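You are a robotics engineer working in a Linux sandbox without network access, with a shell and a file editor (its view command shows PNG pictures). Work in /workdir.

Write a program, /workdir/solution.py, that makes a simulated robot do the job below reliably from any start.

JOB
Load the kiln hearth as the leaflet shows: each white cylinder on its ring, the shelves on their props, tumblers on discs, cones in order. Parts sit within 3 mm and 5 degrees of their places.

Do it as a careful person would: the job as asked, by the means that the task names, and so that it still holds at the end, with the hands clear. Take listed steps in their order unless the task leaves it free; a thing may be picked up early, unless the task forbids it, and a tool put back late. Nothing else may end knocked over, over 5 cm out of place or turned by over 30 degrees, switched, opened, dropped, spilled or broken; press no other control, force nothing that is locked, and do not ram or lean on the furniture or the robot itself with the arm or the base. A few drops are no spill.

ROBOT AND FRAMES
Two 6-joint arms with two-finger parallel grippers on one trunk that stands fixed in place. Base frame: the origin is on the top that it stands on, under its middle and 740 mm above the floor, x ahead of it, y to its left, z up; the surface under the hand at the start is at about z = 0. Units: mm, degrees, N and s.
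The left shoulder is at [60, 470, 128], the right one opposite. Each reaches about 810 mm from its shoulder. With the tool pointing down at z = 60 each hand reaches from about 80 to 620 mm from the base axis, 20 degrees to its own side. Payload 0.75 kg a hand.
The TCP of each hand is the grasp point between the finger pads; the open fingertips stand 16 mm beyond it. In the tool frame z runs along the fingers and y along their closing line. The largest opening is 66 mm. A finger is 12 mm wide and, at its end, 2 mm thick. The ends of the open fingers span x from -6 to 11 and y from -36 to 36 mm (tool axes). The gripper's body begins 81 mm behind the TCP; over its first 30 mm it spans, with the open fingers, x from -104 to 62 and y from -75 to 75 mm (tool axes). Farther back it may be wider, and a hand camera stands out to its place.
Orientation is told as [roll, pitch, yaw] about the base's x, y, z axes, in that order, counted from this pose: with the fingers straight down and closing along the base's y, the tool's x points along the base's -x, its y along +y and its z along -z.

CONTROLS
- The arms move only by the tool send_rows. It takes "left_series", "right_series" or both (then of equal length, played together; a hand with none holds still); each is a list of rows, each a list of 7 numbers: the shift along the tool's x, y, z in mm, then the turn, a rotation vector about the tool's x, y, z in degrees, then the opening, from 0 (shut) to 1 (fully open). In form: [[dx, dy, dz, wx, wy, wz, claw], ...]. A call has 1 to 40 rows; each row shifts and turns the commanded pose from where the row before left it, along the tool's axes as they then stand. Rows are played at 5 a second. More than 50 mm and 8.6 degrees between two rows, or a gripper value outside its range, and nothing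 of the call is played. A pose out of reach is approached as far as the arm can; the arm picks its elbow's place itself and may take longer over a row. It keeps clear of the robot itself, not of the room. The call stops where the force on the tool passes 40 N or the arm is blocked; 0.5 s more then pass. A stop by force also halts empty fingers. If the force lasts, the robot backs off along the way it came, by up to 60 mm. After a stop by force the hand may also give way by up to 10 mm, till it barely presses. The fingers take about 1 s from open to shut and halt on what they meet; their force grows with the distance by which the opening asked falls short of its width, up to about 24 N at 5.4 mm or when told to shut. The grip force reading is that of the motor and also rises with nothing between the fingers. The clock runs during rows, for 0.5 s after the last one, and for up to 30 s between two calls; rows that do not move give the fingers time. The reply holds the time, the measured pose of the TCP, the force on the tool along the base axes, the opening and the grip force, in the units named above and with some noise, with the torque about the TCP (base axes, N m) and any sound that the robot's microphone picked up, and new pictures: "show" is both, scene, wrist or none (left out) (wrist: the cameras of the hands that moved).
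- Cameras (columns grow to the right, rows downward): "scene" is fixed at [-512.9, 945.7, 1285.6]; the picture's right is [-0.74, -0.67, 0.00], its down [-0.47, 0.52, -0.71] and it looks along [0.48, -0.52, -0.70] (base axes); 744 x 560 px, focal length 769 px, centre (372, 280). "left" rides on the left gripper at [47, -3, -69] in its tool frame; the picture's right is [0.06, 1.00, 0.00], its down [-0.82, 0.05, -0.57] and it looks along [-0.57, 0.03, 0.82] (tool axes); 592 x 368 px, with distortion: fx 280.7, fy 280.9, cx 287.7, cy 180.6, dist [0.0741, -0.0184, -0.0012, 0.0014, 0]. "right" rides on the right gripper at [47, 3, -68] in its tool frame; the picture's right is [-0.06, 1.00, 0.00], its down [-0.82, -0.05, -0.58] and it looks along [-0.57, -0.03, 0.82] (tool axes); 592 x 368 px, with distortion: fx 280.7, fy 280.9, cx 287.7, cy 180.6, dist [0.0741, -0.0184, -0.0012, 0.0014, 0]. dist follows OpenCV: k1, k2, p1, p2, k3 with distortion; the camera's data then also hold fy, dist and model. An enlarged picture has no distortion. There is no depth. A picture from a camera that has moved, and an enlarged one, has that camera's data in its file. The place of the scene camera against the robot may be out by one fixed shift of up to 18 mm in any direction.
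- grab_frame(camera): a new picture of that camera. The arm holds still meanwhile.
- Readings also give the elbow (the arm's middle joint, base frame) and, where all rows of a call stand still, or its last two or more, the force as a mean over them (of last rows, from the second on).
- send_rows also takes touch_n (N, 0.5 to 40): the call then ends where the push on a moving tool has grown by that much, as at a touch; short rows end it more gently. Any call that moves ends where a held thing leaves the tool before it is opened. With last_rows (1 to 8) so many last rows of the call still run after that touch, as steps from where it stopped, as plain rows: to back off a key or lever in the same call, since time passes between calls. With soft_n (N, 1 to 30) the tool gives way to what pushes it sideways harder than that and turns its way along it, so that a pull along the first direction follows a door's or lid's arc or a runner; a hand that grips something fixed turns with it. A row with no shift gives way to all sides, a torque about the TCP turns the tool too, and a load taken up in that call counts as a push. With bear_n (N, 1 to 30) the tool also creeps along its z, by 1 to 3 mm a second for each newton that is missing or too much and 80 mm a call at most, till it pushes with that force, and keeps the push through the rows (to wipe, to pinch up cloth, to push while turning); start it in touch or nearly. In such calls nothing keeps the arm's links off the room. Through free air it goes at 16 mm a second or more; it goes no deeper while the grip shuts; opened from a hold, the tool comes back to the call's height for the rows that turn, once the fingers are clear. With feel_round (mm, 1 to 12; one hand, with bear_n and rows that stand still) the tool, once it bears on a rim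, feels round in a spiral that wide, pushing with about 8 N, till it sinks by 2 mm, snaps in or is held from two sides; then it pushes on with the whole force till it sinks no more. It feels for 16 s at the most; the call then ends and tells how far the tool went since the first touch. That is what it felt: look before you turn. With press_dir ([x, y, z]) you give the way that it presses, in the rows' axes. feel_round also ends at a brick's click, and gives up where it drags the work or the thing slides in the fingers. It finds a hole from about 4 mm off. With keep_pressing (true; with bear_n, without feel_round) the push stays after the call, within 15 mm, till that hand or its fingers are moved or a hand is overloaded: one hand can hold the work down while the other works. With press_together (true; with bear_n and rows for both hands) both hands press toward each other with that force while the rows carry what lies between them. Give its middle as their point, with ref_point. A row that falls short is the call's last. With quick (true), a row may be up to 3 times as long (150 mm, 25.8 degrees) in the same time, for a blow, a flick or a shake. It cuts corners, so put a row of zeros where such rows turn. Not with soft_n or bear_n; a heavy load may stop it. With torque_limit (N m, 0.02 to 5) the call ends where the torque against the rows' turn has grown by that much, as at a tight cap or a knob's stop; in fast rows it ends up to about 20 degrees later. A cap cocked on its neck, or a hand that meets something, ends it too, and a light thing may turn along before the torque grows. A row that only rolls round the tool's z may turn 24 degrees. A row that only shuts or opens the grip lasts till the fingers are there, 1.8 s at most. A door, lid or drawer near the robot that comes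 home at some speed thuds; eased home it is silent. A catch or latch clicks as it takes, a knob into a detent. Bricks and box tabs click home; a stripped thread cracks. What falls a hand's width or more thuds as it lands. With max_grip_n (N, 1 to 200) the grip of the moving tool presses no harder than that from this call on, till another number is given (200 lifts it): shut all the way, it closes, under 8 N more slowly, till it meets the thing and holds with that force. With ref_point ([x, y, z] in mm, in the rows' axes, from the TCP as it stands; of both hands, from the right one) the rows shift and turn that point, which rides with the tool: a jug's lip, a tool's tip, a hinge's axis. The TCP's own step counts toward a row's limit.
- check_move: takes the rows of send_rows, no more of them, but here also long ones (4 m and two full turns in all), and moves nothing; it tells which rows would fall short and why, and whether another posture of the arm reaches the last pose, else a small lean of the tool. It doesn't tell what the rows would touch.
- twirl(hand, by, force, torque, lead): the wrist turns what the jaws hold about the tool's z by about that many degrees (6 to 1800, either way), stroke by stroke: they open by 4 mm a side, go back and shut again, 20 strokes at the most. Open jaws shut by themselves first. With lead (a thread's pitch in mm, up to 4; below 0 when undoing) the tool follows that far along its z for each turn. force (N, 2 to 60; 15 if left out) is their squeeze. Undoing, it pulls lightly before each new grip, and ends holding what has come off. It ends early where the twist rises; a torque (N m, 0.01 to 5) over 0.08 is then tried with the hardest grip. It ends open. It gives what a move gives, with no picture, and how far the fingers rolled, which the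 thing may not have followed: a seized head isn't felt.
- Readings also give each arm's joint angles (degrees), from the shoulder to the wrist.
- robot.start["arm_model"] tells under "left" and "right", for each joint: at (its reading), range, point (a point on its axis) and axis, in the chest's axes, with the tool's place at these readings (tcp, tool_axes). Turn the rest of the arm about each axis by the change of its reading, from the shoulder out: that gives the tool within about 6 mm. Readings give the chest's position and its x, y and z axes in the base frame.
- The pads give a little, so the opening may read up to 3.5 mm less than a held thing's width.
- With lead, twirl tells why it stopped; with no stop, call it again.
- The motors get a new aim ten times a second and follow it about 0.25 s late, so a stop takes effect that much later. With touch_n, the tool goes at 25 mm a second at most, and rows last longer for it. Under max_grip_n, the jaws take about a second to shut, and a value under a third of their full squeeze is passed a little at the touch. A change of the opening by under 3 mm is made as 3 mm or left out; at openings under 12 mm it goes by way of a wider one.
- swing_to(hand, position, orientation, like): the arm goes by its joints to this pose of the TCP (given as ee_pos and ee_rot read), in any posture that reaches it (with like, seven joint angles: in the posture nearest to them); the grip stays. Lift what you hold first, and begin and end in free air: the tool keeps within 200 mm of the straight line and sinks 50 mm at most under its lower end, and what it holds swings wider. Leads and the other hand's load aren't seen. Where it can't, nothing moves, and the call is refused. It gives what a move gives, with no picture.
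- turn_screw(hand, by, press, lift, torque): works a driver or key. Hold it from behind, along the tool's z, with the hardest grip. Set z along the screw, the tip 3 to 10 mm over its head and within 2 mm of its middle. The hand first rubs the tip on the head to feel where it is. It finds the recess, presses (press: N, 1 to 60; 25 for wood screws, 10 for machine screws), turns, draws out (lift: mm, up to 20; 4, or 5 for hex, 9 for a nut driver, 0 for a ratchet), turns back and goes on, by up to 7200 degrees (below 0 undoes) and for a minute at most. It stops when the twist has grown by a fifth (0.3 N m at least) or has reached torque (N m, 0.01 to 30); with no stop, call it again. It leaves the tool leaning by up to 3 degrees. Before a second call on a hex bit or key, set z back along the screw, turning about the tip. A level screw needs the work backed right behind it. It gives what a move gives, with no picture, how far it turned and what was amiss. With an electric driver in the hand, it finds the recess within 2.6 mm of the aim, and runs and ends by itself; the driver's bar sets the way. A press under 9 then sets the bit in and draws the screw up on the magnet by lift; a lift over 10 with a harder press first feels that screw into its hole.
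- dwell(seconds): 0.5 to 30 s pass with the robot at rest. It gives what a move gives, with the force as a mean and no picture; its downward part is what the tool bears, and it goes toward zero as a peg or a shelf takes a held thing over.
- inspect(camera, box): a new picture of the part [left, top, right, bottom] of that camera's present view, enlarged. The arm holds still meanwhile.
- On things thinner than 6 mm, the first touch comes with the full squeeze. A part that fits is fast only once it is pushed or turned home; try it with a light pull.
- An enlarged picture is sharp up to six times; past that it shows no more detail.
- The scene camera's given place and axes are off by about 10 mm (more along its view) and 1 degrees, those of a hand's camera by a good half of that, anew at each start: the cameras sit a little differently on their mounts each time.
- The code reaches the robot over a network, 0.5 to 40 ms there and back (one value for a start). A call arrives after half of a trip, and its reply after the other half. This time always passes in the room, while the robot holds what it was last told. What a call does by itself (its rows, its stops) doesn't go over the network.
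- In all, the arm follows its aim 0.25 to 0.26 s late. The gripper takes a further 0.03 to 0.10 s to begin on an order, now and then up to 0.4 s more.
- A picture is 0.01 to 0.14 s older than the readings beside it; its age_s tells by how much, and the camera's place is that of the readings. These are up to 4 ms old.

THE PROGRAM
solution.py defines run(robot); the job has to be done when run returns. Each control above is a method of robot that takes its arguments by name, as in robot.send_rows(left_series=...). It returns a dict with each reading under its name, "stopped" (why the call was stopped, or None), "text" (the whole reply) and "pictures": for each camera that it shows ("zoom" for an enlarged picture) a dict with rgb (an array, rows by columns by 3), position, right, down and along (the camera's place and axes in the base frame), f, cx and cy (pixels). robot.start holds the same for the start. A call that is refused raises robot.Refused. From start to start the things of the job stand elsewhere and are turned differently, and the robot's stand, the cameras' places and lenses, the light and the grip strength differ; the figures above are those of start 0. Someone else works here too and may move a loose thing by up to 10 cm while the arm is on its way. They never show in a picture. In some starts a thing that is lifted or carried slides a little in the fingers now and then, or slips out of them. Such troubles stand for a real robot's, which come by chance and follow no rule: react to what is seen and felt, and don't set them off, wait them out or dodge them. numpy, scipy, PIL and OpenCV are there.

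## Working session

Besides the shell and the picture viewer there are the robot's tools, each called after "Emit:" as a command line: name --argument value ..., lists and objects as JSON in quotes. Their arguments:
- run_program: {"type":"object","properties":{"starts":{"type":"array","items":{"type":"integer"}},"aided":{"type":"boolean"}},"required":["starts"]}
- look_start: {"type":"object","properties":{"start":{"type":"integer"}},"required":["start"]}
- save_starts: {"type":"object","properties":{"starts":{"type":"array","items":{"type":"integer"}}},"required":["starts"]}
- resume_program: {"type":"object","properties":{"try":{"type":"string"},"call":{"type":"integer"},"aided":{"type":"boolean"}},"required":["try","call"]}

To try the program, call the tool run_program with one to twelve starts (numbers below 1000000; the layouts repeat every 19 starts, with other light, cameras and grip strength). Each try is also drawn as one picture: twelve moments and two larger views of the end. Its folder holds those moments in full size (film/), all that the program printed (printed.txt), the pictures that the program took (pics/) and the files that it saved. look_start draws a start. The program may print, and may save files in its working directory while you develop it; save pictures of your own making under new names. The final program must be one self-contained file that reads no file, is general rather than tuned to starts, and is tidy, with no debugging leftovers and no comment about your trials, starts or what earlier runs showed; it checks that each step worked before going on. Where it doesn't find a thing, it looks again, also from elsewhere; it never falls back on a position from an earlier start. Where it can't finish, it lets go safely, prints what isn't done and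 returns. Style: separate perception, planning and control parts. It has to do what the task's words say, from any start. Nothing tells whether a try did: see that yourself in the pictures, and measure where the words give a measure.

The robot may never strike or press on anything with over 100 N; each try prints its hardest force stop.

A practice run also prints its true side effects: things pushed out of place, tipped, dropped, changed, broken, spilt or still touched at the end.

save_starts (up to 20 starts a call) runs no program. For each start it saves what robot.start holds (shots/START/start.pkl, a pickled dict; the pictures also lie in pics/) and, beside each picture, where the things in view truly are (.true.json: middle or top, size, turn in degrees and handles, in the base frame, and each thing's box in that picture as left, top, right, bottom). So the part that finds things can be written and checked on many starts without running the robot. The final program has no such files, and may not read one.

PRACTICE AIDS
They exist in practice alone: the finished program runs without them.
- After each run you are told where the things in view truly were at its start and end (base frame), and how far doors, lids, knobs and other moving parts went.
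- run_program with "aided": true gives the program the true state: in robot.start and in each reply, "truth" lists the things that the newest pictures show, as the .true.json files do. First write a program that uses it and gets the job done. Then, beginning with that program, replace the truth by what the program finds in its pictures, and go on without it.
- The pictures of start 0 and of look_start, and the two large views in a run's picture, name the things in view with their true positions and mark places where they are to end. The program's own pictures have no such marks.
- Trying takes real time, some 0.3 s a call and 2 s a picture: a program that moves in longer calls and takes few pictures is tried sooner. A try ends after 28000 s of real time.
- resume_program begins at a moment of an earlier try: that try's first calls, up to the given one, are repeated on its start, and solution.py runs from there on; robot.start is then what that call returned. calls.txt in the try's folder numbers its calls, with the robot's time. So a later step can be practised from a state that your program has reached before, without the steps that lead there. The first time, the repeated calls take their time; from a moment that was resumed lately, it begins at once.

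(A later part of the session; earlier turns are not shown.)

```bash
cd /workdir; cat src/c_vision.py
```

```text
# ======================================================================================================
# Perception: pictures and the fitting of models to their edges
# ======================================================================================================

FAINT_EDGE = 0.022     # change of colour per pixel, as a share of the brightness, at which an edge begins to count
TENSOR_UNIT = np.float32(2e-6)
PACKING = [cv2.IMWRITE_JPEG_QUALITY, 98, cv2.IMWRITE_JPEG_SAMPLING_FACTOR, cv2.IMWRITE_JPEG_SAMPLING_FACTOR_444]
EDGE_ERROR = 0.9       # pixels; generous, since the errors of neighbouring samples are alike


def camera_pose(picture):
    left, _, right = np.linalg.svd(np.column_stack([picture["right"], picture["down"], picture["along"]]))
    return make_pose(left @ right, picture["position"])


def sample(image, pixels):
    """The image's values at rows of pixels."""
    return cv2.remap(image, pixels.astype(np.float32), None, cv2.INTER_LINEAR, borderMode=cv2.BORDER_CONSTANT)


@lru_cache(maxsize=10)
def unpacked(view):
    return cv2.imdecode(view.packed, cv2.IMREAD_COLOR)


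@lru_cache(maxsize=10)
def edge_maps(view):
    """A view's brightness and its structure tensor."""
    colour = cv2.GaussianBlur(view.rgb.astype(np.float32), (0, 0), 0.8)
    grey = cv2.cvtColor(colour, cv2.COLOR_RGB2GRAY).astype(np.uint8)
    level = 8 * (cv2.blur(grey.astype(np.float32), (7, 7)) + 40)
    dx, dy = (cv2.Sobel(colour, cv2.CV_32F, *order) for order in ((1, 0), (0, 1)))
    products = [cv2.transform(a * b, np.ones((1, 3))) / level ** 2 for a, b in ((dx, dx), (dx, dy), (dy, dy))]
    xx, xy, yy = (cv2.GaussianBlur(product, (0, 0), 0.8) for product in products)
    units = np.maximum(np.maximum(xx, yy) / 32000, TENSOR_UNIT)
    return grey, cv2.merge([np.round(product / units).astype(np.int16) for product in (xx, xy, yy)])


class View:
    """An undistorted picture with its camera's pose and the robot's own bodies that may block it.

    There are many views at a time, so the pictures are kept packed, and only the latest in use lie ready.
    """

    def __init__(self, picture, pose, blockers=(), neutral=(0.0, 0.0)):
        rgb = np.asarray(picture["rgb"], np.uint8)
        self.packed = cv2.imencode(".jpg", rgb, PACKING)[1]
        self.focal = float(picture["f"])
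        self.centre = np.array([picture["cx"], picture["cy"]]) - 0.5
        self.size = np.array(rgb.shape[1::-1])
        self.pose = pose
        self.blockers = list(blockers)
        self.neutral = np.array(neutral)
        self.blanked = np.zeros(rgb.shape[:2], np.uint8)

    @property
    def eye(self):
        return self.pose[:3, 3]

    @property
    def rgb(self):
        return unpacked(self)

    @property
    def grey(self):
        return edge_maps(self)[0]

    @property
    def tensor(self):
        return edge_maps(self)[1]

    def move(self, pose):
        """Correct a hand camera's pose; the fingers go along."""
        shift, self.pose = pose @ inverse(self.pose), pose
        self.blockers = [Body(body.shape, shift @ body.pose) for body in self.blockers]

    @cached_property
    def clear(self):
        """A coarse map of the picture: 1 where the robot does not block it."""
        columns, rows = (np.linspace(0, size, size // 6, endpoint=False) + 3 for size in self.size)
        pixels = np.stack(np.meshgrid(columns, rows), -1)
        ground = self.on_level(pixels.reshape(-1, 2), 0.0)
        blocked = np.any([body.hides(ground, self.eye, 1.5) for body in self.blockers] + [ground[:, 0] > 1e4], axis=0)
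        return (~blocked).reshape(pixels.shape[:2]).astype(np.float32)

    def project(self, points):
        """Pixels and depths of points."""
        local = (points - self.eye) @ self.pose[:3, :3]
        return self.focal * local[..., :2] / np.maximum(local[..., 2:], 1.0) + self.centre, local[..., 2]

    def rays(self, pixels):
        flat = (np.asarray(pixels, float) - self.centre) / self.focal
        return np.concatenate([flat, np.ones_like(flat[..., :1])], -1) @ self.pose[:3, :3].T

    def on_level(self, pixels, z):
        rays = self.rays(pixels)
        return self.eye + rays * ((z - self.eye[2]) / np.minimum(rays[..., 2:], -1e-3))

    def contains(self, points, border=3):
        pixels, depth = self.project(points)
        return (depth > 20) & np.all((pixels > border) & (pixels < self.size - 1 - border), axis=-1)

    def open_to(self, points, others):
        """Like sees, but quick and rough for many points near the table."""
        seen = self.contains(points)
        cells = (self.project(points[seen])[0] / self.size * self.clear.shape[::-1]).astype(int)
        seen[seen] = self.clear[cells[:, 1], cells[:, 0]] > 0
        for body in others:
            seen[seen] = ~body.hides(points[seen], self.eye, 0.0)
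        return seen

    def sees(self, points, others=(), margin=1.0):
        seen = self.contains(points)
        for body in [*self.blockers, *others]:
            if seen.any():
                seen[seen] = ~body.hides(points[seen] + 2.5 * margin * unit(self.eye - points[seen]), self.eye, margin)
        return seen

    def tints(self, points):
        """The colours at points in the picture, whatever their brightness and the camera's cast; NaN in glare."""
        if not len(points):
            return np.zeros((0, 2))
        columns, rows = np.round(self.project(points)[0]).astype(int).T
        rgb = sum(self.rgb[rows + i, columns + j].astype(np.float32) for i in (-1, 1) for j in (-1, 1))
        logs = np.log(rgb / 4 + 8)
        return np.where(rgb[:, 1:2] > 4 * 232, np.nan, logs[:, [0, 2]] - logs[:, [1]] - self.neutral)

    def edge_normals(self, points, tangents):
        """Pixels of edge points, the edges' normals in the picture, and the pixels moved per mm of shift."""
        pixels, depth = self.project(points)
        step = unit(self.project(points + 0.1 * tangents)[0] - pixels)
        normals = step[..., ::-1] * [1, -1]
        inward = -dot(normals, pixels - self.centre)[..., None] / self.focal
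        gain = np.concatenate([normals, inward], -1) * (self.focal / np.maximum(depth, 1.0))[..., None]
        return pixels, normals, gain @ self.pose[:3, :3].T

    def edge_strength(self, pixels, normals):
        """How strongly the colour changes along the normals (and not across them) at rows of pixels."""
        nx, ny = normals[:, :1], normals[:, 1:]
        xx, xy, yy = np.moveaxis(sample(self.tensor, pixels) * TENSOR_UNIT, -1, 0)
        across = nx * nx * xx + 2 * nx * ny * xy + ny * ny * yy
        return np.sqrt(np.maximum(4 * across - 3 * (xx + yy), 0))


@dataclass
class Edges:
    """Edge samples in the base frame."""
    points: np.ndarray
    tangents: np.ndarray
    bright: np.ndarray
    splits: np.ndarray
    weights: np.ndarray


def visible_edges(view, bodies, others=(), shift=np.eye(4)):
    """The edge samples of the bodies, moved by the shift, that the view shows; those seen end on count less."""
    moved = [Body(body.shape, shift @ body.pose) for body in bodies]
    found = []
    for body in moved:
        eye = transform(inverse(body.pose), view.eye)
        points, *directions, weights = body.shape.edges_seen_from(eye)
        weights = weights * np.minimum(1.6 * np.linalg.norm(cross(directions[0], unit(eye - points)), axis=1), 1)
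        keep = (weights > 0) & view.contains(transform(body.pose, points))
        if len(body.shape.solids) > 1 and keep.any():
            lifted = points[keep] + 0.5 * unit(eye - points[keep])
            keep[keep] = ~np.any([solid.blocks(lifted, eye, -0.8) for solid in body.shape.solids], axis=0)
        if keep.any():
            keep[keep] = view.sees(transform(body.pose, points[keep]), [*others, *(b for b in moved if b is not body)])
        found.append([transform(body.pose, points[keep]), *(d[keep] @ body.pose[:3, :3].T for d in directions),
                      weights[keep]])
    return Edges(*(np.concatenate(column) for column in zip(*found)))


def blank_edges(views, bodies, others, width):
    """Blank the edges of known bodies in some views, lest they be taken for those of another part."""
    for view, body in itertools.product(views, bodies):
        edges = visible_edges(view, [body], [other for other in [*bodies, *others] if other is not body])
        if len(edges.points):
            ends = edges.points[:, None] + edges.tangents[:, None] * [[-0.55], [0.55]] * body.shape.spacing
            pixels, depth = view.project(ends)
            stroke = int(max(4.0, (width + edges.splits.any()) * view.focal / depth.mean()))
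            cv2.polylines(view.blanked, list(np.round(8 * pixels).astype(np.int32)), False, 1, stroke, shift=3)
    edge_chart.cache_clear()


def match_edges(view, edges, shift, reach):
    """For each sample: the pixels to the likeliest edge within the reach (mm), how sure that is, and its weight."""
    points, rotation = transform(shift, edges.points), shift[:3, :3]
    pixels, normals, gain = view.edge_normals(points, edges.tangents @ rotation.T)
    spread = np.clip(0.5 * reach * np.linalg.norm(gain, axis=1), 1.0, 30.0)[:, None]
    span = int(2 * spread.max()) + 2
    offsets = np.arange(-span, span + 1.0)
    rows = pixels[:, None] + offsets[:, None] * normals[:, None]
    splits = dot(gain, edges.splits @ rotation.T)[:, None]
    if splits.any():
        pair = sum(view.edge_strength(rows + side * (splits * normals)[:, None], normals) for side in (1, -1))
        strength = pair / (1 + np.exp(-0.5 * splits ** 2))
    else:
        strength = view.edge_strength(rows, normals)
    brighter = np.sign(dot(gain, edges.bright @ rotation.T))[:, None]
    before, middle, after = strength[:, :-2], strength[:, 1:-1], strength[:, 2:]
    peaks = (middle > before) & (middle >= after) & (np.abs(offsets[1:-1]) < 2 * spread + 1)
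    grey = sample(view.grey, rows).astype(float)
    free = sample(view.blanked, rows) == 0
    peaks &= (brighter * (grey[:, 2:] - grey[:, :-2]) >= 0) & free[:, 1:-1]
    rating = peaks * middle ** 0.7 * np.exp(-0.5 * (offsets[1:-1] / spread) ** 2)
    best = np.arange(len(points)), rating.argmax(1)
    curve = np.minimum(before[best] - 2 * middle[best] + after[best], -1e-9)
    distance = offsets[1:-1][best[1]] + np.clip(0.5 * (before[best] - after[best]) / curve, -0.5, 0.5)
    sure = peaks[best] * middle[best] ** 2 / (middle[best] ** 2 + FAINT_EDGE ** 2)
    return points, gain, distance, sure, spread[:, 0], edges.weights * free[:, span]


@dataclass
class Fit:
    """The motion that brings models onto the pictures, and how well the pictures bear it out."""
    shift: np.ndarray
    pivot: np.ndarray
    information: np.ndarray
    evidence: float   # the weight of the edge samples that were found in the pictures
    expected: float   # the weight of those that should show

    @property
    def support(self):
        return self.evidence / max(self.expected, 1e-6)

    @property
    def merit(self):
        """The evidence for the models, less that against them."""
        return self.evidence - 0.35 * self.expected


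def register(views, bodies, pivot, spread, reach, others=(), start=np.eye(4), play=0.2):
    """Find the rigid motion of the bodies that best lays their edges on those in the views.

    The spread says how far the motion may be expected to go: six standard deviations or their covariance.
    The play says by how many mm the views and the models may disagree.
    """
    spread = np.asarray(spread, float)
    prior = np.diag(spread ** -2.0) if spread.ndim == 1 else np.linalg.inv(spread)
    twist = twist_between(np.eye(4), start, pivot)
    reaches = [reach * 0.6 ** i for i in range(12) if reach * 0.6 ** i > 3 * play] + [3 * play, 2.5 * play]
    for stage, reach in enumerate(reaches):
        shift = motion(twist, pivot)
        if stage in (0, len(reaches) // 2):
            seen = [(view, visible_edges(view, bodies, others, shift)) for view in views]
            seen, seen_at = [(view, edges) for view, edges in seen if len(edges.points)], inverse(shift)
        if not seen:
            return Fit(start, pivot, np.zeros((6, 6)), 0.0, 0.0)
        matches = [match_edges(view, edges, shift @ seen_at, reach) for view, edges in seen]
        points, gain, distance, sure, width, weights = (np.concatenate(column) for column in zip(*matches))
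        jacobian = np.hstack([gain, np.radians(cross(points - pivot - twist[:3], gain))])
        noise = np.maximum(EDGE_ERROR, play * np.linalg.norm(gain, axis=1))
        step = np.zeros(6)
        for narrowing in (1.5, 0.8, 0.6, 0.5):
            miss = (distance - jacobian @ step) / np.maximum(narrowing * width, 0.7)
            trust = weights * sure / (1 + miss ** 2) ** 2 / noise ** 2
            information = jacobian.T @ (jacobian * trust[:, None])
            step = np.linalg.solve(information + prior, jacobian.T @ (trust * distance) - prior @ twist)
        twist = np.concatenate([twist[:3] + step[:3], turn_vector(turn(step[3:]) @ turn(twist[3:]))])
    agree = weights * sure * np.exp(-0.5 * ((distance - jacobian @ step) / (1.2 * noise)) ** 2)
    return Fit(motion(twist, pivot), pivot, information, agree.sum(), weights.sum())


DIRECTIONS = 12


@lru_cache(maxsize=8)
def edge_chart(view, cell):
    """Per edge direction and cell of pixels: how far the picture speaks for (+) or against (-) an edge there."""
    layers, free = [], view.blanked == 0
    for angle in np.arange(DIRECTIONS) * np.pi / DIRECTIONS:
        mix = np.array([[8 * np.cos(angle) ** 2 - 7, 8 * np.sin(2 * angle), 8 * np.sin(angle) ** 2 - 7]])
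        power = cv2.dilate(cv2.transform(view.tensor, mix) * free, np.ones((cell, cell), np.uint8), anchor=(0, 0))
        power = np.maximum(power[::cell, ::cell], 0) * TENSOR_UNIT
        layer = power / (power + FAINT_EDGE ** 2)
        layer = np.maximum(layer, 0.6 * cv2.dilate(layer, np.ones((3, 3), np.uint8)))
        layers.append(layer - 0.6 * cv2.blur(layer, (11, 11)) - 0.2)
    chart = np.array(layers)
    chart *= 100 * cv2.resize(view.clear, chart.shape[:0:-1], interpolation=cv2.INTER_AREA)
    return np.pad(np.round(chart).astype(np.int8), ((0, 0), (1, 1), (1, 1)))


def rate_poses(view, shape, poses, offsets, step, lifts=0.0):
    """The evidence in one view for the shape at each pose (rows) moved by each offset (columns).

    Each of these may also be raised by a lift of its own; those whose lift is NaN are left out.
    """
    rotations, positions = poses[:, :3, :3], poses[:, :3, 3]
    ratings, depth = np.zeros((len(poses), len(offsets)), np.float32), view.project(positions.mean(0))[1]
    if depth < 40:
        return ratings
    cell = int(np.clip(round(step * view.focal / depth), 2, 24))
    chart = edge_chart(view, cell)
    eyes = np.einsum("kji,kj->ki", rotations, view.eye - positions)
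    points, tangents, _, _, weights = shape.edges_seen_from(eyes)
    strongest = np.argsort(-weights, axis=1, kind="stable")[:, :int((weights > 0).sum(1).max())]
    weights = np.take_along_axis(weights, strongest, 1).astype(np.float32)
    points = np.take_along_axis(points, strongest[..., None], 1) @ rotations.transpose(0, 2, 1) + positions[:, None]
    normals = view.edge_normals(points, tangents[strongest] @ rotations.transpose(0, 2, 1))[1]
    layers = np.round(np.arctan2(normals[..., 1], normals[..., 0]) / np.pi * DIRECTIONS).astype(np.int32) % DIRECTIONS
    local, moves, up = ((v @ view.pose[:3, :3]).astype(np.float32) for v in (points - view.eye, offsets, Z))
    origin = ((view.centre + 0.5) / cell + 1).astype(np.float32)
    _, height, width = chart.shape
    for index, lift in enumerate(np.broadcast_to(np.float32(lifts), ratings.shape)):
        tried = np.flatnonzero(~np.isnan(lift))
        x, y, z = local[index].T[:, None] + (moves[tried] + lift[tried, None] * up).T[..., None]
        scale = np.float32(view.focal / cell) / np.maximum(z, 10)
        column = (x * scale + origin[0]).clip(0, width - 1).astype(np.int32)
        row = (y * scale + origin[1]).clip(0, height - 1).astype(np.int32)
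        found = chart.ravel().take((layers[index] * height + row) * width + column)
        ratings[index, tried] = found.astype(np.float32) @ weights[index] / 100
    return ratings
```

```bash
cd /workdir; cat src/d3_tracking.py; cat dev/v3.py dev/fmv.py dev/ck.py
```

```text
# ======================================================================================================
# Perception: what is known of the table, and keeping it up to date
# ======================================================================================================

UNSURVEYED = Body(solids_shape(block((-100, -900, 0), (900, 900, 110)), block((500, -350, 0), (900, 350, 330)),
                               block((660, -900, 0), (900, 900, 1200)), block((-600, -900, 0), (900, -582, 1200))),
                  np.eye(4))


def nearest_symmetry(kind, pose, other):
    """Of the poses that look the same as the first, the one that is turned least from the other."""
    poses = pose @ kind.symmetries
    best = poses[np.einsum("kij,ij->k", poses[:, :3, :3], other[:3, :3]).argmax()]
    return best if kind.turns else best @ flat_pose(0, 0, 0, yaw_of(inverse(best) @ other))


def seated(thing, slight=2.2):
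    """A resting part's pose, rid of the slight tilt and the slight gap to a level that only measuring gave it."""
    pose, axis = thing.pose, thing.pose[:3, 2] * np.sign(thing.pose[2, 2])
    if angle_between(axis, Z) < (6.0 if thing.kind is SHELF else slight):
        pose = motion(np.append(np.zeros(3), unit(cross(axis, Z)) * angle_between(axis, Z)), thing.position) @ pose
    gap = min(LEVELS[thing.kind] - transform(pose, thing.shape.corners)[:, 2].min(), key=abs)
    return shifted(pose, gap * Z) if abs(gap) < 4.6 else pose


def misplacement(thing, target):
    """How far a part is from a pose: in mm and in degrees."""
    twist = twist_between(nearest_symmetry(thing.kind, target, thing.pose), thing.pose)
    return np.linalg.norm(twist[:3]), np.linalg.norm(twist[3:])


class World:
    """The fixtures, the parts whose places are known, and which of those are loaded."""

    def __init__(self):
        self.hearth = self.table = None
        self.boards, self.fixtures, self.clutter = [], [UNSURVEYED], []
        self.parts, self.loaded, self.forgotten = [], {}, []
        self.trimmings = Counter()

    def bodies(self, *without):
        things = [*STAND, *self.fixtures, *self.clutter, *self.boards, self.hearth, *self.parts]
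        return [body for body in things if body is not None and body not in without]

    @property
    def load(self):
        """The hearth, and the loaded parts whose bases are loaded too."""
        return [self.hearth, *(thing for slot, thing in self.loaded.items() if self.loaded.keys() >= {*slot.bases})]

    @property
    def footing(self):
        """The hearth, and the loaded parts that stand right on it."""
        return [self.hearth, *(thing for slot, thing in self.loaded.items() if not slot.bases)]

    @property
    def loose(self):
        return [thing for thing in self.parts if thing not in self.loaded.values()]

    @property
    def unsure(self):
        return [thing for thing in self.loose if not thing.sure]

    @property
    def strays(self):
        """The loose parts that have fallen on the hearth's plate, where a growing load would shut them in."""
        return [thing for thing in self.loose
                if Body(FIREBOX, self.hearth.pose).distance(thing.position[None])[0] < 0
                and min(self.error(slot, thing) for slot in PLAN if slot.kind is thing.kind) > 5]

    @property
    def supports(self):
        return [*self.boards, *(body for body in self.load if body.shape in (HEARTH, SHELF.shape))]

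    @property
    def missing(self):
        counts = {kind: count - sum(thing.kind is kind for thing in self.parts) for kind, count in COUNTS.items()}
        return {kind: count for kind, count in counts.items() if count}

    @property
    def hints(self):
        """The missing parts, as they were last seen."""
        return [thing for thing in self.forgotten[-8:] if thing.kind in self.missing]

    def on_table(self, points):
        """Which points lie over the table, well within its edges."""
        return np.all(np.abs(transform(inverse(self.table.pose), points)[..., :2]) < TABLE_SIZE / 2 - 25, axis=-1)

    def riders(self, thing):
        """The loaded parts that stay in a part while it is set right."""
        return [other for other in self.loaded.values() if thing.kind is PLAQUE and other.kind in CONES]

    def places(self, slot):
        """A slot's pose on the hearth, and on the part that it rests on as that truly lies; a socket has only that."""
        on_hearth = self.hearth.pose @ slot.pose
        if len(slot.bases) != 1 or slot.bases[0] not in self.loaded:
            return on_hearth, on_hearth
        base = slot.bases[0]
        on_base = nearest_symmetry(base.kind, self.loaded[base].pose, on_hearth) @ inverse(base.pose) @ slot.pose
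        return on_base if slot.depth else on_hearth, on_base

    def target(self, slot):
        return blend(*self.places(slot), 0.5)

    def error(self, slot, thing):
        """The largest share of the tolerance by which a part, or a socket in it, is off a place of the slot."""
        errors = [misplacement(thing, place) / TOLERANCE for place in self.places(slot)]
        if slot.kind in CONES and angle_between(thing.pose[:3, 2], Z) < 0.1:
            return np.max(errors) / 2.5   # upright on its socket's floor, it has less play than the cameras can tell
        if slot.kind is PLAQUE:
            sockets = np.outer(SOCKETS, Y)
            offsets = transform(thing.pose, sockets) - transform(self.hearth.pose @ slot.pose, sockets)
            errors += [[(np.linalg.norm(offsets, axis=1).max() + SOCKET_PLAY) / TOLERANCE[0], 0]]
        return np.max(errors)

    def trim_clutter(self, kind):
        """Take in the generous outlines of clutter near the loose parts of a kind; returns whether there was any."""
        near = [body for body in self.clutter if self.trimmings[body] < 3
                and any(body.distance(thing.corners).min() < 90 for thing in self.loose if thing.kind is kind)]
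        for body in near:
            solid = body.shape.solids[0]
            shares = np.maximum(1 - 10 / np.ptp(solid.corners, axis=0), 0.3)
            body.shape = solids_shape(Solid(solid.centre + shares * (solid.corners - solid.centre)))
        self.trimmings.update(near)
        return bool(near)

    def add(self, thing):
        """Note a part, which may have been taken for clutter so far."""
        self.parts.append(thing)
        self.clutter = [body for body in self.clutter if thing.distance(body.shape.solids[0].centre[None])[0] > 10]

    def count_loaded(self, slot, thing):
        self.loaded[slot] = thing
        if slot.kind in CONES:
            thing.pose = nearest_symmetry(thing.kind, self.target(slot), thing.pose)

    def unload(self, thing):
        self.loaded = {slot: other for slot, other in self.loaded.items() if other is not thing}

    def forget(self, thing):
        self.unload(thing)
        self.parts.remove(thing)
        self.forgotten.append(thing)


def tool_spread(tool, spread):
    """The covariance of a twist whose standard deviations are given along a tool's axes."""
    axes = np.kron(np.eye(2), tool[:3, :3])
    return axes @ np.diag(np.square(spread)) @ axes.T


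def fit_held(views, thing, tool, first_grip, others):
    """Fit a part in the fingers: as it lay before, unless it has clearly slid, swung or rolled between them."""
    pivot = transform(tool, PADS)

    def fit_from(twist, spread, reach):
        start = motion(twist, pivot)
        fit = register(views, [Body(thing.shape, start @ thing.pose)], pivot, tool_spread(tool, spread), reach, others)
        fit.shift = fit.shift @ start
        return fit

    def slide_of(fit):
        return np.linalg.norm(transform(fit.shift, pivot) - pivot)

    loose, slides = (3, 0.7, 3, 1.5, 6, 3), [np.zeros(3), 8 * Z, 16 * Z, 8 * X, -8 * X]
    steady = fit_from(np.zeros(6), (0.03,) * 6, 0.0)
    fits = [fit_from(np.zeros(6), loose, reach) for reach in (1.5, 4.0)]
    fits.append(fit_from(twist_between(np.eye(4), tool @ inverse(thing.pose @ first_grip), pivot), loose, 1.5))
    if thing.kind in CONES:
        fits += [fit_from(np.append(np.zeros(3), roll * thing.pose[:3, 2]), (2, 2, 2, 6, 6, 6), 3.0)
                 for roll in (0, 30, -30)]
    for swings in ((0,), (12, -12), (25, -25), (45, -45), (70, -70)):
        if max(fit.support for fit in [steady, *fits]) < 0.55:
            fits += [fit_from(np.append(tool[:3, :3] @ slide, tool[:3, 1] * swing), loose, 6.0)
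                     for slide in slides for swing in swings]
    moved = max(fits, key=lambda fit: fit.evidence * fit.support ** 2 / (100 + slide_of(fit)))
    clearly = (moved.merit > steady.merit + 3 + 0.12 * steady.expected + 0.3 * slide_of(moved)
               and moved.support > steady.support + 0.08)
    log(f"   held steady {steady.support:.2f}/{steady.evidence:.0f} moved {moved.support:.2f}/{moved.evidence:.0f}", twist_between(np.eye(4), inverse(tool) @ moved.shift @ tool, 9 * Z), "TAKEN" if clearly else "")  # dev
    return moved if clearly else steady


def fit_from_afar(views, thing, pivot, spread, others):
    """Refine a held part's pose. The hand's camera sees no end of a shelf, so that may be well off lengthwise."""
    best = register(views, [thing], pivot, spread, 2.5, others, play=0.3)
    for slide in (4, -4, 8, -8) if thing.kind is SHELF else ():
        start = make_pose(position=slide * thing.pose[:3, 1])
        fit = register(views, [Body(thing.shape, start @ thing.pose)], pivot, spread, 2.5, others, play=0.3)
        fit.shift = fit.shift @ start
        if fit.merit > best.merit + 2 + abs(slide) and fit.support > best.support + 0.1:
            best = fit
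    return best


def doubt(fit, spread):
    """The covariance that a fit leaves of a prior one, with a floor for the errors of the models."""
    return np.linalg.inv(fit.information + np.linalg.inv(spread)) + np.diag(np.repeat([0.25, 0.1], 3) ** 2)


def line_up(views, bodies, pivot, spread, reach, others):
    """Correct the pose of a camera by its views of bodies whose places are known."""
    fit = register(views, bodies, pivot, spread, reach, others)
    if fit.support < 0.45:
        fit.shift, fit.information = np.eye(4), np.zeros((6, 6))
    for view in views:
        view.move(inverse(fit.shift) @ view.pose)
    return fit


def fit_resting(views, thing, others, reach):
    """Fit a part at rest: as it is thought to lie, unless it fits as well upright, or clearly better otherwise."""
    def fit_from(pose, reach, sink, lean):
        spread = (5, 5, sink, lean, lean, 8)
        fit = register(views, [Body(thing.shape, pose)], thing.position, spread, reach, others, play=0.25)
        fit.shift = fit.shift @ pose @ inverse(thing.pose)
        return fit

    tilt = angle_between(thing.pose[:3, 2] * np.sign(thing.pose[2, 2]), Z)
    lean = 0.15 if tilt < 0.5 else 1.0
    best = fit_from(thing.pose, 1.5, 1.0, lean)
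    trials = [(thing.pose, 4.0, 1.0, lean, 0.02), (thing.pose, reach, 1.0, lean, 0.05),
              (thing.pose, reach, 3.0, 6.0, 0.14)]
    if 0.5 < tilt < 15:
        trials.append((seated(thing, 15), reach, 1.0, 0.15, -0.02))
    trials += [(twin.pose, 3.0, 1.0, 1.0, 0.05) for twin in twins(thing, others)]
    for *start, margin in trials:
        fit = fit_from(*start)
        if fit.merit > best.merit + margin * best.expected:
            best = fit
    return best


def still_there(views, thing, others):
    """Whether the views leave it likely that a part is at its place; the first view, if clear, refines the place."""
    fits = [register([view], [thing], thing.position, (4, 4, 1.5, 1, 1, 4), 7.0, others, play=0.5) for view in views]
    log(f"     near {thing.kind.name}", *[f"{f.support:.2f}/{f.expected:.0f} {twist_between(thing.pose, f.shift @ thing.pose)[:3]}" for f in fits])  # dev
    if fits[0].support > 0.66 and fits[0].evidence > 50:
        thing.pose = seated(part(thing.kind, fits[0].shift @ thing.pose))
    telling = [fit for fit in fits if fit.expected > 30]
    return not telling or max(fit.support for fit in telling) > 0.35


def measure_loaded(views, world, slot):
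    """Measure a loaded part anew, if the views show enough of it; returns its error, infinite if it is gone."""
    thing = world.loaded[slot]
    others = world.bodies(thing)
    views, pose = showing(views, thing, others), thing.pose
    fit = fit_resting(views, thing, others, 6.0)
    if fit.support < 0.7:
        placed = part(thing.kind, nearest_symmetry(thing.kind, world.target(slot), pose))
        second = fit_resting(views, placed, others, 6.0)
        if second.merit > fit.merit + 0.03 * fit.expected:
            fit, pose = second, placed.pose
    log(f"  check {slot.name} {world.error(slot, part(thing.kind, seated(part(thing.kind, fit.shift @ pose)))):.2f} sup {fit.support:.2f}/{fit.expected:.0f}")  # dev
    if fit.expected > 65:
        if fit.support < 0.43:
            return np.inf
        thing.pose = seated(part(thing.kind, fit.shift @ pose))
    return world.error(slot, thing)
from fmv import *
D=load('/workdir/runs/056_start395/fm/208_find.pkl'); w=D['world']; V=D['views']; known=w.bodies(*w.clutter)
print([k.name for k in w.missing],[ (b.position.round(),np.ptp(b.corners,axis=0).round()) for b in w.clutter])
th=part(SHELF,flat_pose(369.7,327.2,22,0.3))
c=examine(V,th,known); print(c.part.position,c.fit.support,c.fit.evidence,c.likeness,c.blending)
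for v in showing(V,th,known,12):
    f=register([v],[th],th.position,(3,3,1,.3,.3,1),4,known,play=.6); print(v.eye.round(),round(v.focal),f'{f.support:.2f}/{f.expected:.0f}',twist_between(np.eye(4),f.shift,th.position)[:3])
save(crops(V,th.position,150,[th],known,size=400))
places=resting_places(D['grid'],w.supports); places=places[clear_of([b for b in known if b not in w.supports],places+4*Z,0)]
near=lambda P: (np.linalg.norm(P[:,:2]-th.position[:2],axis=1)<6).sum()
print(near(places)); blank_edges(V,known,(),2.5); places=places[busy(V,places+10*Z)]; print(near(places))
sights=np.array([v.open_to(places+20*Z,[b for b in known if b.shape is LEAFLET]) for v in V])
sc=rest_scans(V,SHELF,SHELF.rests[0],places,sights); print(sum(near(s.offsets+s.poses[0,:3,3]) for s in sc))
run_scans(V,sc)
for p in best_poses(sc,10,12): print(p[:3,3],yaw_of(p))
"""view crops of a find dump: fmv.py path x y z half"""
from ck import *
def load(p):
    live.ST['robot']=type('R',(),{'n':0})()
    D=undump(p); D['views']=[unpack_view(v) for v in D['views']]
    a,b=D['grid']; D['grid']=level_grid((a[:2]+b[:2])/2,*np.abs(b-a)[:2]/2+.01,GRID); return D
def crops(V,P,half,bodies=(),others=(),n=8,size=330):
    out=[]
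    V=[v for v in V if v.contains(P[None],10)[0]]
    V=sorted(V,key=lambda v:-(v.sees(P[None]+[[0,0,0]])[0]+.2)*v.focal/np.linalg.norm(v.eye-P))[:n]
    for v in V:
        u,d=v.project(P); r=half*v.focal/d; k=size/(2*r)
        im=draw(v,list(bodies),others,k=k)
        c=(u+.5)*k; im=cv2.getRectSubPix(im,(size,size),(float(c[0]),float(c[1]))); out.append(im)
    return out
def save(out,cols=4,name='m'):
    while len(out)%cols: out.append(np.zeros_like(out[0]))
    cv2.imwrite(f'/workdir/pics/{name}.png',np.vstack([np.hstack(out[i:i+cols]) for i in range(0,len(out),cols)]))
if __name__=='__main__':
    D=load(sys.argv[1]); save(crops(D['views'],np.array([*map(float,sys.argv[2:5])]),float(sys.argv[5])))
"""offline access to checkpoints: job=ck('023_start21',1196)"""
import os,sys; sys.path.insert(0,'/workdir/dev'); os.makedirs('/tmp/ck',exist_ok=True); os.chdir('/tmp/ck')
import live
from live import *
def ck(run,n):
    live.ST['robot']=type('R',(),{'n':0})()
    return undump(f'/workdir/runs/{run}/ck/{n}.pkl')
```

```bash
cd /workdir; cat src/e2_grasps.py; sed -n 1,140p src/b2_things.py
```

```text
# ======================================================================================================
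# Planning: grasps, and the room that they need
# ======================================================================================================

class Relief(HeightMap):
    """Tells quickly how much room there is for a hand coming from above."""

    MARGINS = np.array([0, 1.5, 3, 6, 12])
    UPWARD = 0.4   # a gap above a surface counts as 1 / UPWARD times as wide as one beside it

    def __init__(self, bodies):
        super().__init__([*bodies, *GUARDS])
        self.layers = [self.widened(margin) + np.float32(self.UPWARD * margin) for margin in self.MARGINS]
        self.spikes = np.vstack([np.zeros((0, 3)), *(transform(body.pose, SPIKES[body.shape])
                                                     for body in bodies if body.shape in SPIKES)])

    def room(self, poses, points):
        """For each pose, the margin that the points (one set, or one for each pose) keep from the relief."""
        rooms = np.zeros(len(poses))
        for first in range(0, len(poses), 400):
            rows = slice(first, first + 400)
            placed = transform_each(poses[rows], points if points.ndim == 2 else points[rows])
            cells = self.indices(placed)
            gaps = np.array([(placed[..., 2] - layer[cells]).min(1) for layer in self.layers])
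            shares = np.clip(gaps[:-1] / np.maximum(gaps[:-1] - gaps[1:], 1e-6), 0, 1)
            rooms[rows] = np.diff(self.MARGINS) @ shares
        return rooms

    def hand_room(self, tools, opening):
        """The margin of the open hand. Thin parts could slip between its points, so theirs are tested against it."""
        rooms = self.room(tools, hand_points([opening])[0])
        offsets = self.spikes - tools[:, None, :3, 3]
        tool, spike = np.nonzero((dot(offsets, offsets) < 200 ** 2) & (rooms[:, None] > 0))
        points = np.einsum("kji,kj->ki", tools[tool, :3, :3], offsets[tool, spike])
        beside = np.column_stack([points[:, 0], np.abs(points[:, 1]) - opening / 2, points[:, 2]])
        for shape, growths, own in ((FINGER, FINGER_GROWTHS, beside), (PALM, PALM_GROWTHS, points)):
            for solid, growth in zip(shape.solids, growths):
                np.minimum.at(rooms, tool, solid.distance(own) - growth)
        return rooms

    def free_spots(self, world, radius, near, count):
        """Level spots on the table or on its boards, well spread: roomy ones that are not far from some points."""
        steps = cv2.morphologyEx(self.heights, cv2.MORPH_GRADIENT, np.ones((3, 3), np.uint8)) > 1.0
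        level, low = (cv2.distanceTransform((~mask).astype(np.uint8), cv2.DIST_L2, 5) * self.CELL
                      for mask in (steps, self.heights > SLAT_TOP + 1))
        spots = level_grid((340, 0), 260, 640, 10.0)
        cells = tuple(self.cells(spots).T)
        spots[:, 2] = self.heights[cells]
        rooms = np.where((level[cells] > radius + 6) & (low[cells] > radius + 14), np.minimum(low[cells], 90), 0)
        rooms[~world.on_table(spots) | (shoulder_distance(spots) > 600)] = 0
        rooms /= 1 + np.linalg.norm(spots[:, None] - near, axis=2).mean(1) / 500
        return spots[[column for _, column in best_ratings(rooms[None], spots, count, 60)]]


def spread_points(shape, spacings, growths):
    """Points on a shape's solids, each solid with its own spacing and grown by its own margin."""
    points = []
    for solid, spacing, growth in zip(shape.solids, spacings, growths):
        _, first = np.unique(np.floor(solid.surface / spacing), axis=0, return_index=True)
        own = np.vstack([solid.corners, solid.surface[first]])
        points.append(own + growth * unit(own - solid.centre))
    return np.vstack(points)


FINGER_GROWTHS, PALM_GROWTHS = (0, 1, 3), (7, 5, 7, 7)
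FINGER_POINTS = spread_points(FINGER, (5, 10, 20), FINGER_GROWTHS)
PALM_POINTS = spread_points(PALM, (20, 16, 20, 40), PALM_GROWTHS)
SPIKES = {kind.shape: spread_points(kind.shape, (14, 14, 14), (0, 0, 0)) for kind in (TILE, *CONES)}
LINK_POINTS = {index: spread_points(LINKS[index], (60, 60), (12, 12)) for index in (2, 3, 4)}
FINGER_GAP = 5.0       # between each finger and the part on the way down to it
HOVER = 55.0           # how far above a grasp or a place the hand stops to look
STEEPEST = 58.0        # the tool's largest angle from pointing down
TIGHTEST = 1.0         # the least room between the hand and other things
RELAY_COST = 5.0
BATCH = 1000           # poses of the hand that are judged at once
SKEWS = (0, 7, -7, 14, -14)


def hand_points(openings):
    fingers = FINGER_POINTS + np.asarray(openings)[:, None, None] / 2 * Y
    palms = np.broadcast_to(PALM_POINTS, (len(fingers), *PALM_POINTS.shape))
    return np.concatenate([fingers, fingers * [1, -1, 1], palms], axis=1)


@dataclass
class Grasps:
    """Poses of the tool in a part's frame, with the width held, the spot touched and a cost for each."""
    tools: np.ndarray
    widths: np.ndarray
    contacts: np.ndarray
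    costs: np.ndarray

    def __getitem__(self, index):
        return Grasps(*(column[index] for column in vars(self).values()))

    @property
    def openings(self):
        return np.minimum(self.widths + 2 * FINGER_GAP, WIDEST)

    def skewed(self, angle):
        """The same grasps with the tool leaning along its closing line; the part rights itself between the pads."""
        lifts = np.maximum(self.openings / 2 * np.sin(np.radians(abs(angle))) - 2.5, 0)
        lifted = shifted(self.tools, -lifts[:, None] * self.tools[:, :3, 2])
        return replace(self, tools=lifted @ motion(np.array([0, 0, 0, angle, 0, 0]), PADS))


def grasp_fan(contact, closing, width, cost=0.0, depth=7.0, floor=None, step=10):
    """Grasps that close along one line, coming from all round it; the fingertips stay above a floor, if given."""
    for angle in range(0, 360, step):
        approach = turn(closing * angle) @ (X if closing[2] else -Z)
        rotation = np.column_stack([cross(closing, approach), closing, approach])
        tool = make_pose(rotation, contact - rotation @ [1.5, 0, FINGERTIP - depth])
        if floor is not None and approach[2] < 0:
            tool[2, 3] += max(0.0, floor - transform(tool, FINGER.solids[0].corners)[:, 2].min())
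        if floor is None or approach[2] < -0.5:
            yield tool, width, contact, cost


def cone_fans():
    """Across a face and the opposite edge.

    A lying cone's faces slope too much to lift it by. It is lifted from end to end or, where it overhangs a step,
    by the two edges of the face that it lies on.
    """
    def radius(z):
        return np.interp(z, (-30, 30), CONE_RADII)

    lying, fans = YELLOW.resting(YELLOW.rests[1], 0, 0, 0, 0), []
    for side in (1, -1):
        fans += [grasp_fan(np.array([radius(z) / 4, 0, z]), side * X, 1.5 * radius(z), cost)
                 for z, cost in ((6, 0), (16, 1), (-2, 2.5))]
        fans += [grasp_fan(np.array([-radius(z) / 2, 0, z]), side * Y, 3 ** 0.5 * radius(z), cost, depth=4.5)
                 for z, cost in ((9, 5), (15, 6), (2, 6.5))]
        endwise = grasp_fan(np.zeros(3), side * X, 60.0, 6.0, depth=0.0, floor=1.3)
        fans.append([(inverse(lying) @ tool, *rest) for tool, *rest in endwise])
    return fans


def grasps_of(kind):
    width, length, height = np.ptp(kind.shape.corners, axis=0)
    if kind is DISC:
        fans = [grasp_fan(-1.5 * Z, Y, width, depth=3.0, floor=-2.4)]
    elif kind is SHELF:
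        fans = [grasp_fan(y * Y, X, width, cost + abs(y) / 6, depth, floor, 5)
                for depth, floor, cost in ((8.0, -9.0, 0.0), (3.0, -3.4, 3.0)) for y in (0, 12, -12)]
    elif kind is PLAQUE:
        fans = [grasp_fan(y * Y, side * X, width, abs(y) / 12, depth=5.0) for y in (0, 15, -15) for side in (1, -1)]
        fans += [grasp_fan(z * Z, side * X, width, 0.2, depth=2.8) for z in (1.2, -1.2) for side in (1, -1)]
        fans += [grasp_fan(y * Y, side * Z, height, 2.0) for y in (17, -17) for side in (1, -1)]
    elif kind is PROP:
        fans = [grasp_fan(z * Z, axis, size, cost + extra) for z, cost in ((24, 0.0), (30, 0.8), (12, 0.5), (0, 1.0))
                for axis, size, extra in ((Y, length, 0.0), (X, width, 0.5))]
    elif kind is TILE:
        fans = [grasp_fan(z * Z, axis, size, cost + extra) for z, cost in ((5, 0.0), (11, 0.7), (-9, 1.5))
                for axis, size, extra in ((X, 7.0, 0.0), (Y, length, 2.0))]
        fans += [grasp_fan(-13 * Z, Y, length, 3.5, depth=4.0, step=5)]
    elif kind in CONES:
        fans = cone_fans()
    else:
        fans = [grasp_fan(z * Z, Y, width, cost)
                for z, cost in ((height / 2 - 13, 0.0), (height / 2 - 7, 0.8), (0, 0.8), (13 - height / 2, 1.5))]
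    grasps = Grasps(*(np.array(column, float) for column in zip(*itertools.chain(*fans))))
    backs = hand_points(grasps.widths)[:, hand_points([0])[0, :, 2] < -45]
    return grasps[Body(kind.shape, np.eye(4)).distance(transform_each(grasps.tools, backs)).min(1) > 3]


GRASPS = {kind: grasps_of(kind) for kind in KINDS}


def leeway(joints):
    """The joints' room; that of a nearly straight elbow counts for less, as it yields little reach."""
    return np.fmin(joint_room(joints), 0.4 * (joints[:, 2] - USABLE_JOINTS[0, 2]))


def hand_costs(model, tools, openings, relief, start=None):
    """The cost of having the hand at each of some poses, coming from a posture if given; infinite where it can't be."""
    if len(tools) > BATCH:
        openings = np.broadcast_to(openings, len(tools))
        return np.concatenate([hand_costs(model, tools[i:i + BATCH], openings[i:i + BATCH], relief, start)
                               for i in range(0, len(tools), BATCH)])
    joints, costs, rooms = model.rough_joints(tools), np.full(len(tools), np.inf), np.zeros(len(tools))
    reach = np.minimum(leeway(joints), leeway(model.rough_joints(shifted(tools, HOVER * Z))))
    for opening in np.unique(openings):
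        same = (openings == opening) & (reach > 1.5)
        rooms[same] = relief.hand_room(tools[same], opening)
    roomy = rooms > TIGHTEST
    frames = model.frames(joints[roomy])
    for index, points in LINK_POINTS.items():
        rooms[roomy] = np.minimum(rooms[roomy], relief.room(frames[:, index], points))
    roomy = rooms > TIGHTEST
    tools, joints, reach, rooms = (column[roomy] for column in (tools, joints, reach, rooms))
    costs[roomy] = ((angle_between(tools[:, :3, 2], -Z) / 32) ** 2 + (7 / reach) ** 2 + (5.5 / rooms) ** 2
                    + (angle_between(tools[:, :3, :3] @ model.mount[:3, 2], -Z) / 62) ** 4
                    + (0 if start is None else travel(start, joints) / 250))
    return costs


def station_costs(model, kind, poses, grasps, relief, start=None):
    """The cost of each grasp (columns) on the part at each pose (rows), and its best tool pose among the symmetries."""
    turned = poses[:, None] @ kind.symmetries
    approaches = turned[..., 2, :3] @ grasps.tools[:, :3, 2].T
    slopes = np.degrees(np.arcsin(np.clip(np.abs(turned[..., 2, :3] @ grasps.tools[:, :3, 1].T), 0, 1)))
    station, symmetry, grasp = np.nonzero((approaches < -np.cos(np.radians(STEEPEST))) & (slopes < 32))
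    tools = turned[station, symmetry] @ grasps.tools[grasp]
    levers = np.einsum("kij,kj->ki", turned[station, symmetry, :3, :3], grasps.contacts[grasp] - kind.mass_centre)
    costs = (hand_costs(model, tools, grasps.openings[grasp], relief, start)
             + (slopes[station, symmetry, grasp] / 12) ** 2
             + dot(levers[:, :2], levers[:, :2]) / 16 ** 2 + (np.minimum(levers[:, 2], 0) / 10) ** 2)
    least = np.full((len(poses), len(grasps.costs)), np.inf)
    best = np.zeros((*least.shape, 4, 4))
    order = np.argsort(-costs)
    least[station[order], grasp[order]], best[station[order], grasp[order]] = costs[order], tools[order]
    return least, best


# ======================================================================================================
# Models: the things of the job, and the leaflet's plan
# ======================================================================================================

TABLE_SIZE = np.array([800, 1400])
HEARTH_TOP, POCKET_DEPTH = 46.0, 5.0
RINGS = {"wide": (31, 43, 0), "narrow": (21, -43, 40), "medium": (26, -43, -34)}
POCKETS = [(x, y) for x in (43, -43) for y in (94, -94)]
BOARD_SIZE, BOARD_TOP, SLAT_TOP = (290, 260), 9.0, 17.0
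SOCKETS, SOCKET_DEPTH, SOCKET_PLAY = (34, 0, -34), 9.0, 0.6
CONE_RADII = (10.4, 3.95)
TOLERANCE = np.array([3.0, 5.0])   # mm and degrees


def hearth_shape():
    """The hearth; its x points to the rear, its origin lies on the table under the plate's middle."""
    shape = Shape(3.0).add_box(rectangle(176, 250), 26, HEARTH_TOP, 0, (0, 1, 1))
    for radius, x, y in RINGS.values():
        shape.add_ring(radius, 1.8, x, y, HEARTH_TOP)
    for x, y in POCKETS:
        shape.add_recess(rectangle(58.5, 30.4, x, y), HEARTH_TOP, 0.5)
    shape.solids += [block((-90, -127, 0), (90, 127, 26)), block((-120, -50, 5), (-90, 50, 22))]
    return shape


def plaque_shape():
    shape = Shape(2.0).add_box(rectangle(29.7, 99.7), -7, 7)
    for y in SOCKETS:
        shape.add_recess(polygon(12.0, 3, 0, y), 6, 1.0)   # the lower edge of its bevel
    return shape


def tile_shape():
    shape = Shape(2.0).add_box(rectangle(33.8, 35.9), -35, -28.2, 1.2, (0.3, 0.3, 1), Shape.ROUND)
    shape.add_box(rectangle(7.1, 35.9), -28.2, -11, 1.2, (0, 0.3, 0), Shape.ROUND)
    return shape.add_box(rectangle(7.2, 35.9), -11, 19, 1.2, (0.7, 1, 1), Shape.ROUND)


def shelf_shape():
    shape = Shape(4.0).add_box(rectangle(58, 226), -5, 5, (1, 0, 1))
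    shape.samples[np.abs(shape.samples[:, 3]) > 0.5, 16] *= 3   # the short edges alone fix it lengthwise
    return shape


def cone_shape():
    base, top = (at_height(polygon(radius, 3), z) for radius, z in zip(CONE_RADII, (-30, 30)))
    return Shape(2.0).add_prism(base, top, 0, (0.7, 1, 2.5))


def board_shape(with_rack):
    shape = Shape(5.0).add_box(rectangle(*BOARD_SIZE), 0, BOARD_TOP, 0, (0.3, 0, 1))
    if with_rack:
        shape.add_box(rectangle(34, 124, -116, -60), BOARD_TOP, 17, 0, (0.3, 0, 1))
    else:
        for y in (80, -80):
            shape.add_box(rectangle(160, 12, 58, y), BOARD_TOP, SLAT_TOP, 0, (0, 0, 0.3))
    return shape


def leaflet_shape():
    """The leaflet on its stand; the origin is the middle of its lower edge."""
    side = np.array([[0, 0, 0], [188, 0, 0], [166, 0, 252]], float)
    shape = solids_shape(Solid(np.vstack([side + Y * 210, side - Y * 210])))
    corners = [side[0] + Y * 210, side[0] - Y * 210, side[2] - Y * 210, side[2] + Y * 210]
    face = unit(cross(corners[1] - corners[0], corners[2] - corners[1]))
    for start, end in zip(corners, corners[1:] + corners[:1]):
        tangent = unit(end - start)
        shape.add_edge(along(start, end, 6.0), tangent, face, face, bright=cross(face, tangent))
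    return shape


HEARTH = hearth_shape()
FIREBOX = solids_shape(block((-88, -125, HEARTH_TOP), (88, 125, 100)))   # the space between hearth and shelves
BOARDS = {1: board_shape(False), -1: board_shape(True)}
LEAFLET = leaflet_shape()
TABLETOP = Shape(8.0).add_box(rectangle(*TABLE_SIZE), -30, 0, 0, (0, 0, 1))
WALLS = solids_shape(block((400, -900, 0), (600, 900, 1200)), block((-600, -900, 0), (600, -700, 1200)))
GROUND = Body(solids_shape(block((-2000, -2000, -100), (2000, 2000, 0))), np.eye(4))


@dataclass(eq=False)
class Kind:
    """A kind of part, in the frame in which it is loaded: z up, x to the hearth's rear."""
    name: str
    shape: Shape
    tint: tuple            # log(red / green) and log(blue / green), less those of the grey table
    turns: int             # it looks the same after 1 / turns of a turn about its z; 0 for a round part
    rests: tuple           # the directions that can point down when it lies on a level, the usual one first
    leans: tuple           # some that are likely to when it leans on something
    flips: bool = False    # it looks the same upside down
    mottle: float = 0.0    # how far its tint varies from spot to spot

    @property
    def vivid(self):
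        """Whether its colour sets it apart from the table and the boards."""
        return np.linalg.norm(self.tint) > 0.4

    @cached_property
    def symmetries(self):
        count = self.turns or 24
        spins = [make_pose(turn(Z * 360 * i / count)) for i in range(count)]
        return np.array(spins + [spin @ make_pose(turn(X * 180)) for spin in spins if self.flips])

    @cached_property
    def mass_centre(self):
        corners = self.shape.corners
        grid = np.array(list(itertools.product(*np.linspace(corners.min(0), corners.max(0), 24).T)))
        return Z * grid[Body(self.shape, np.eye(4)).distance(grid) < 0.01, 2].mean()

    @cached_property
    def grain(self):
        """How near to its pose a guess has to come for the fit to find it."""
        return 1.3 * self.shape.bounds[1] ** 0.5

    @cached_property
    def tumbles(self):
        """Turns about its centre of mass that, between them, come near to every way in which it can look."""
        rotations, half = Rotation.random(60000, 0).as_matrix(), np.ptp(self.shape.corners, axis=0) / 2
        tree, covered, poses = KDTree((rotations * half).reshape(-1, 9)), np.zeros(len(rotations), bool), []
        for index, rotation in enumerate(rotations):
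            if not covered[index]:
                alike = (rotation @ self.symmetries[:, :3, :3] * half).reshape(-1, 9)
                covered[list(itertools.chain(*tree.query_ball_point(alike, self.grain)))] = True
                poses.append(make_pose(rotation, -rotation @ self.mass_centre))
        return np.array(poses)

    @cached_property
    def undersides(self):
        """For each of its tumbles, points on the side that is down."""
        undersides = []
        for points in transform_each(self.tumbles, np.vstack([solid.surface for solid in self.shape.solids])):
            points = points[np.argsort(points[:, 2])].astype(np.float32)
            undersides.append(points[np.unique(points[:, :2] // (0.9 * self.grain) @ [1, 1000], return_index=True)[1]])
        return undersides

    def resting(self, down, x, y, level, yaw):
        """The pose in which it lies on a level with the given direction down."""
        axis = cross(down, -Z) if abs(down[2]) < 0.999 else X
```

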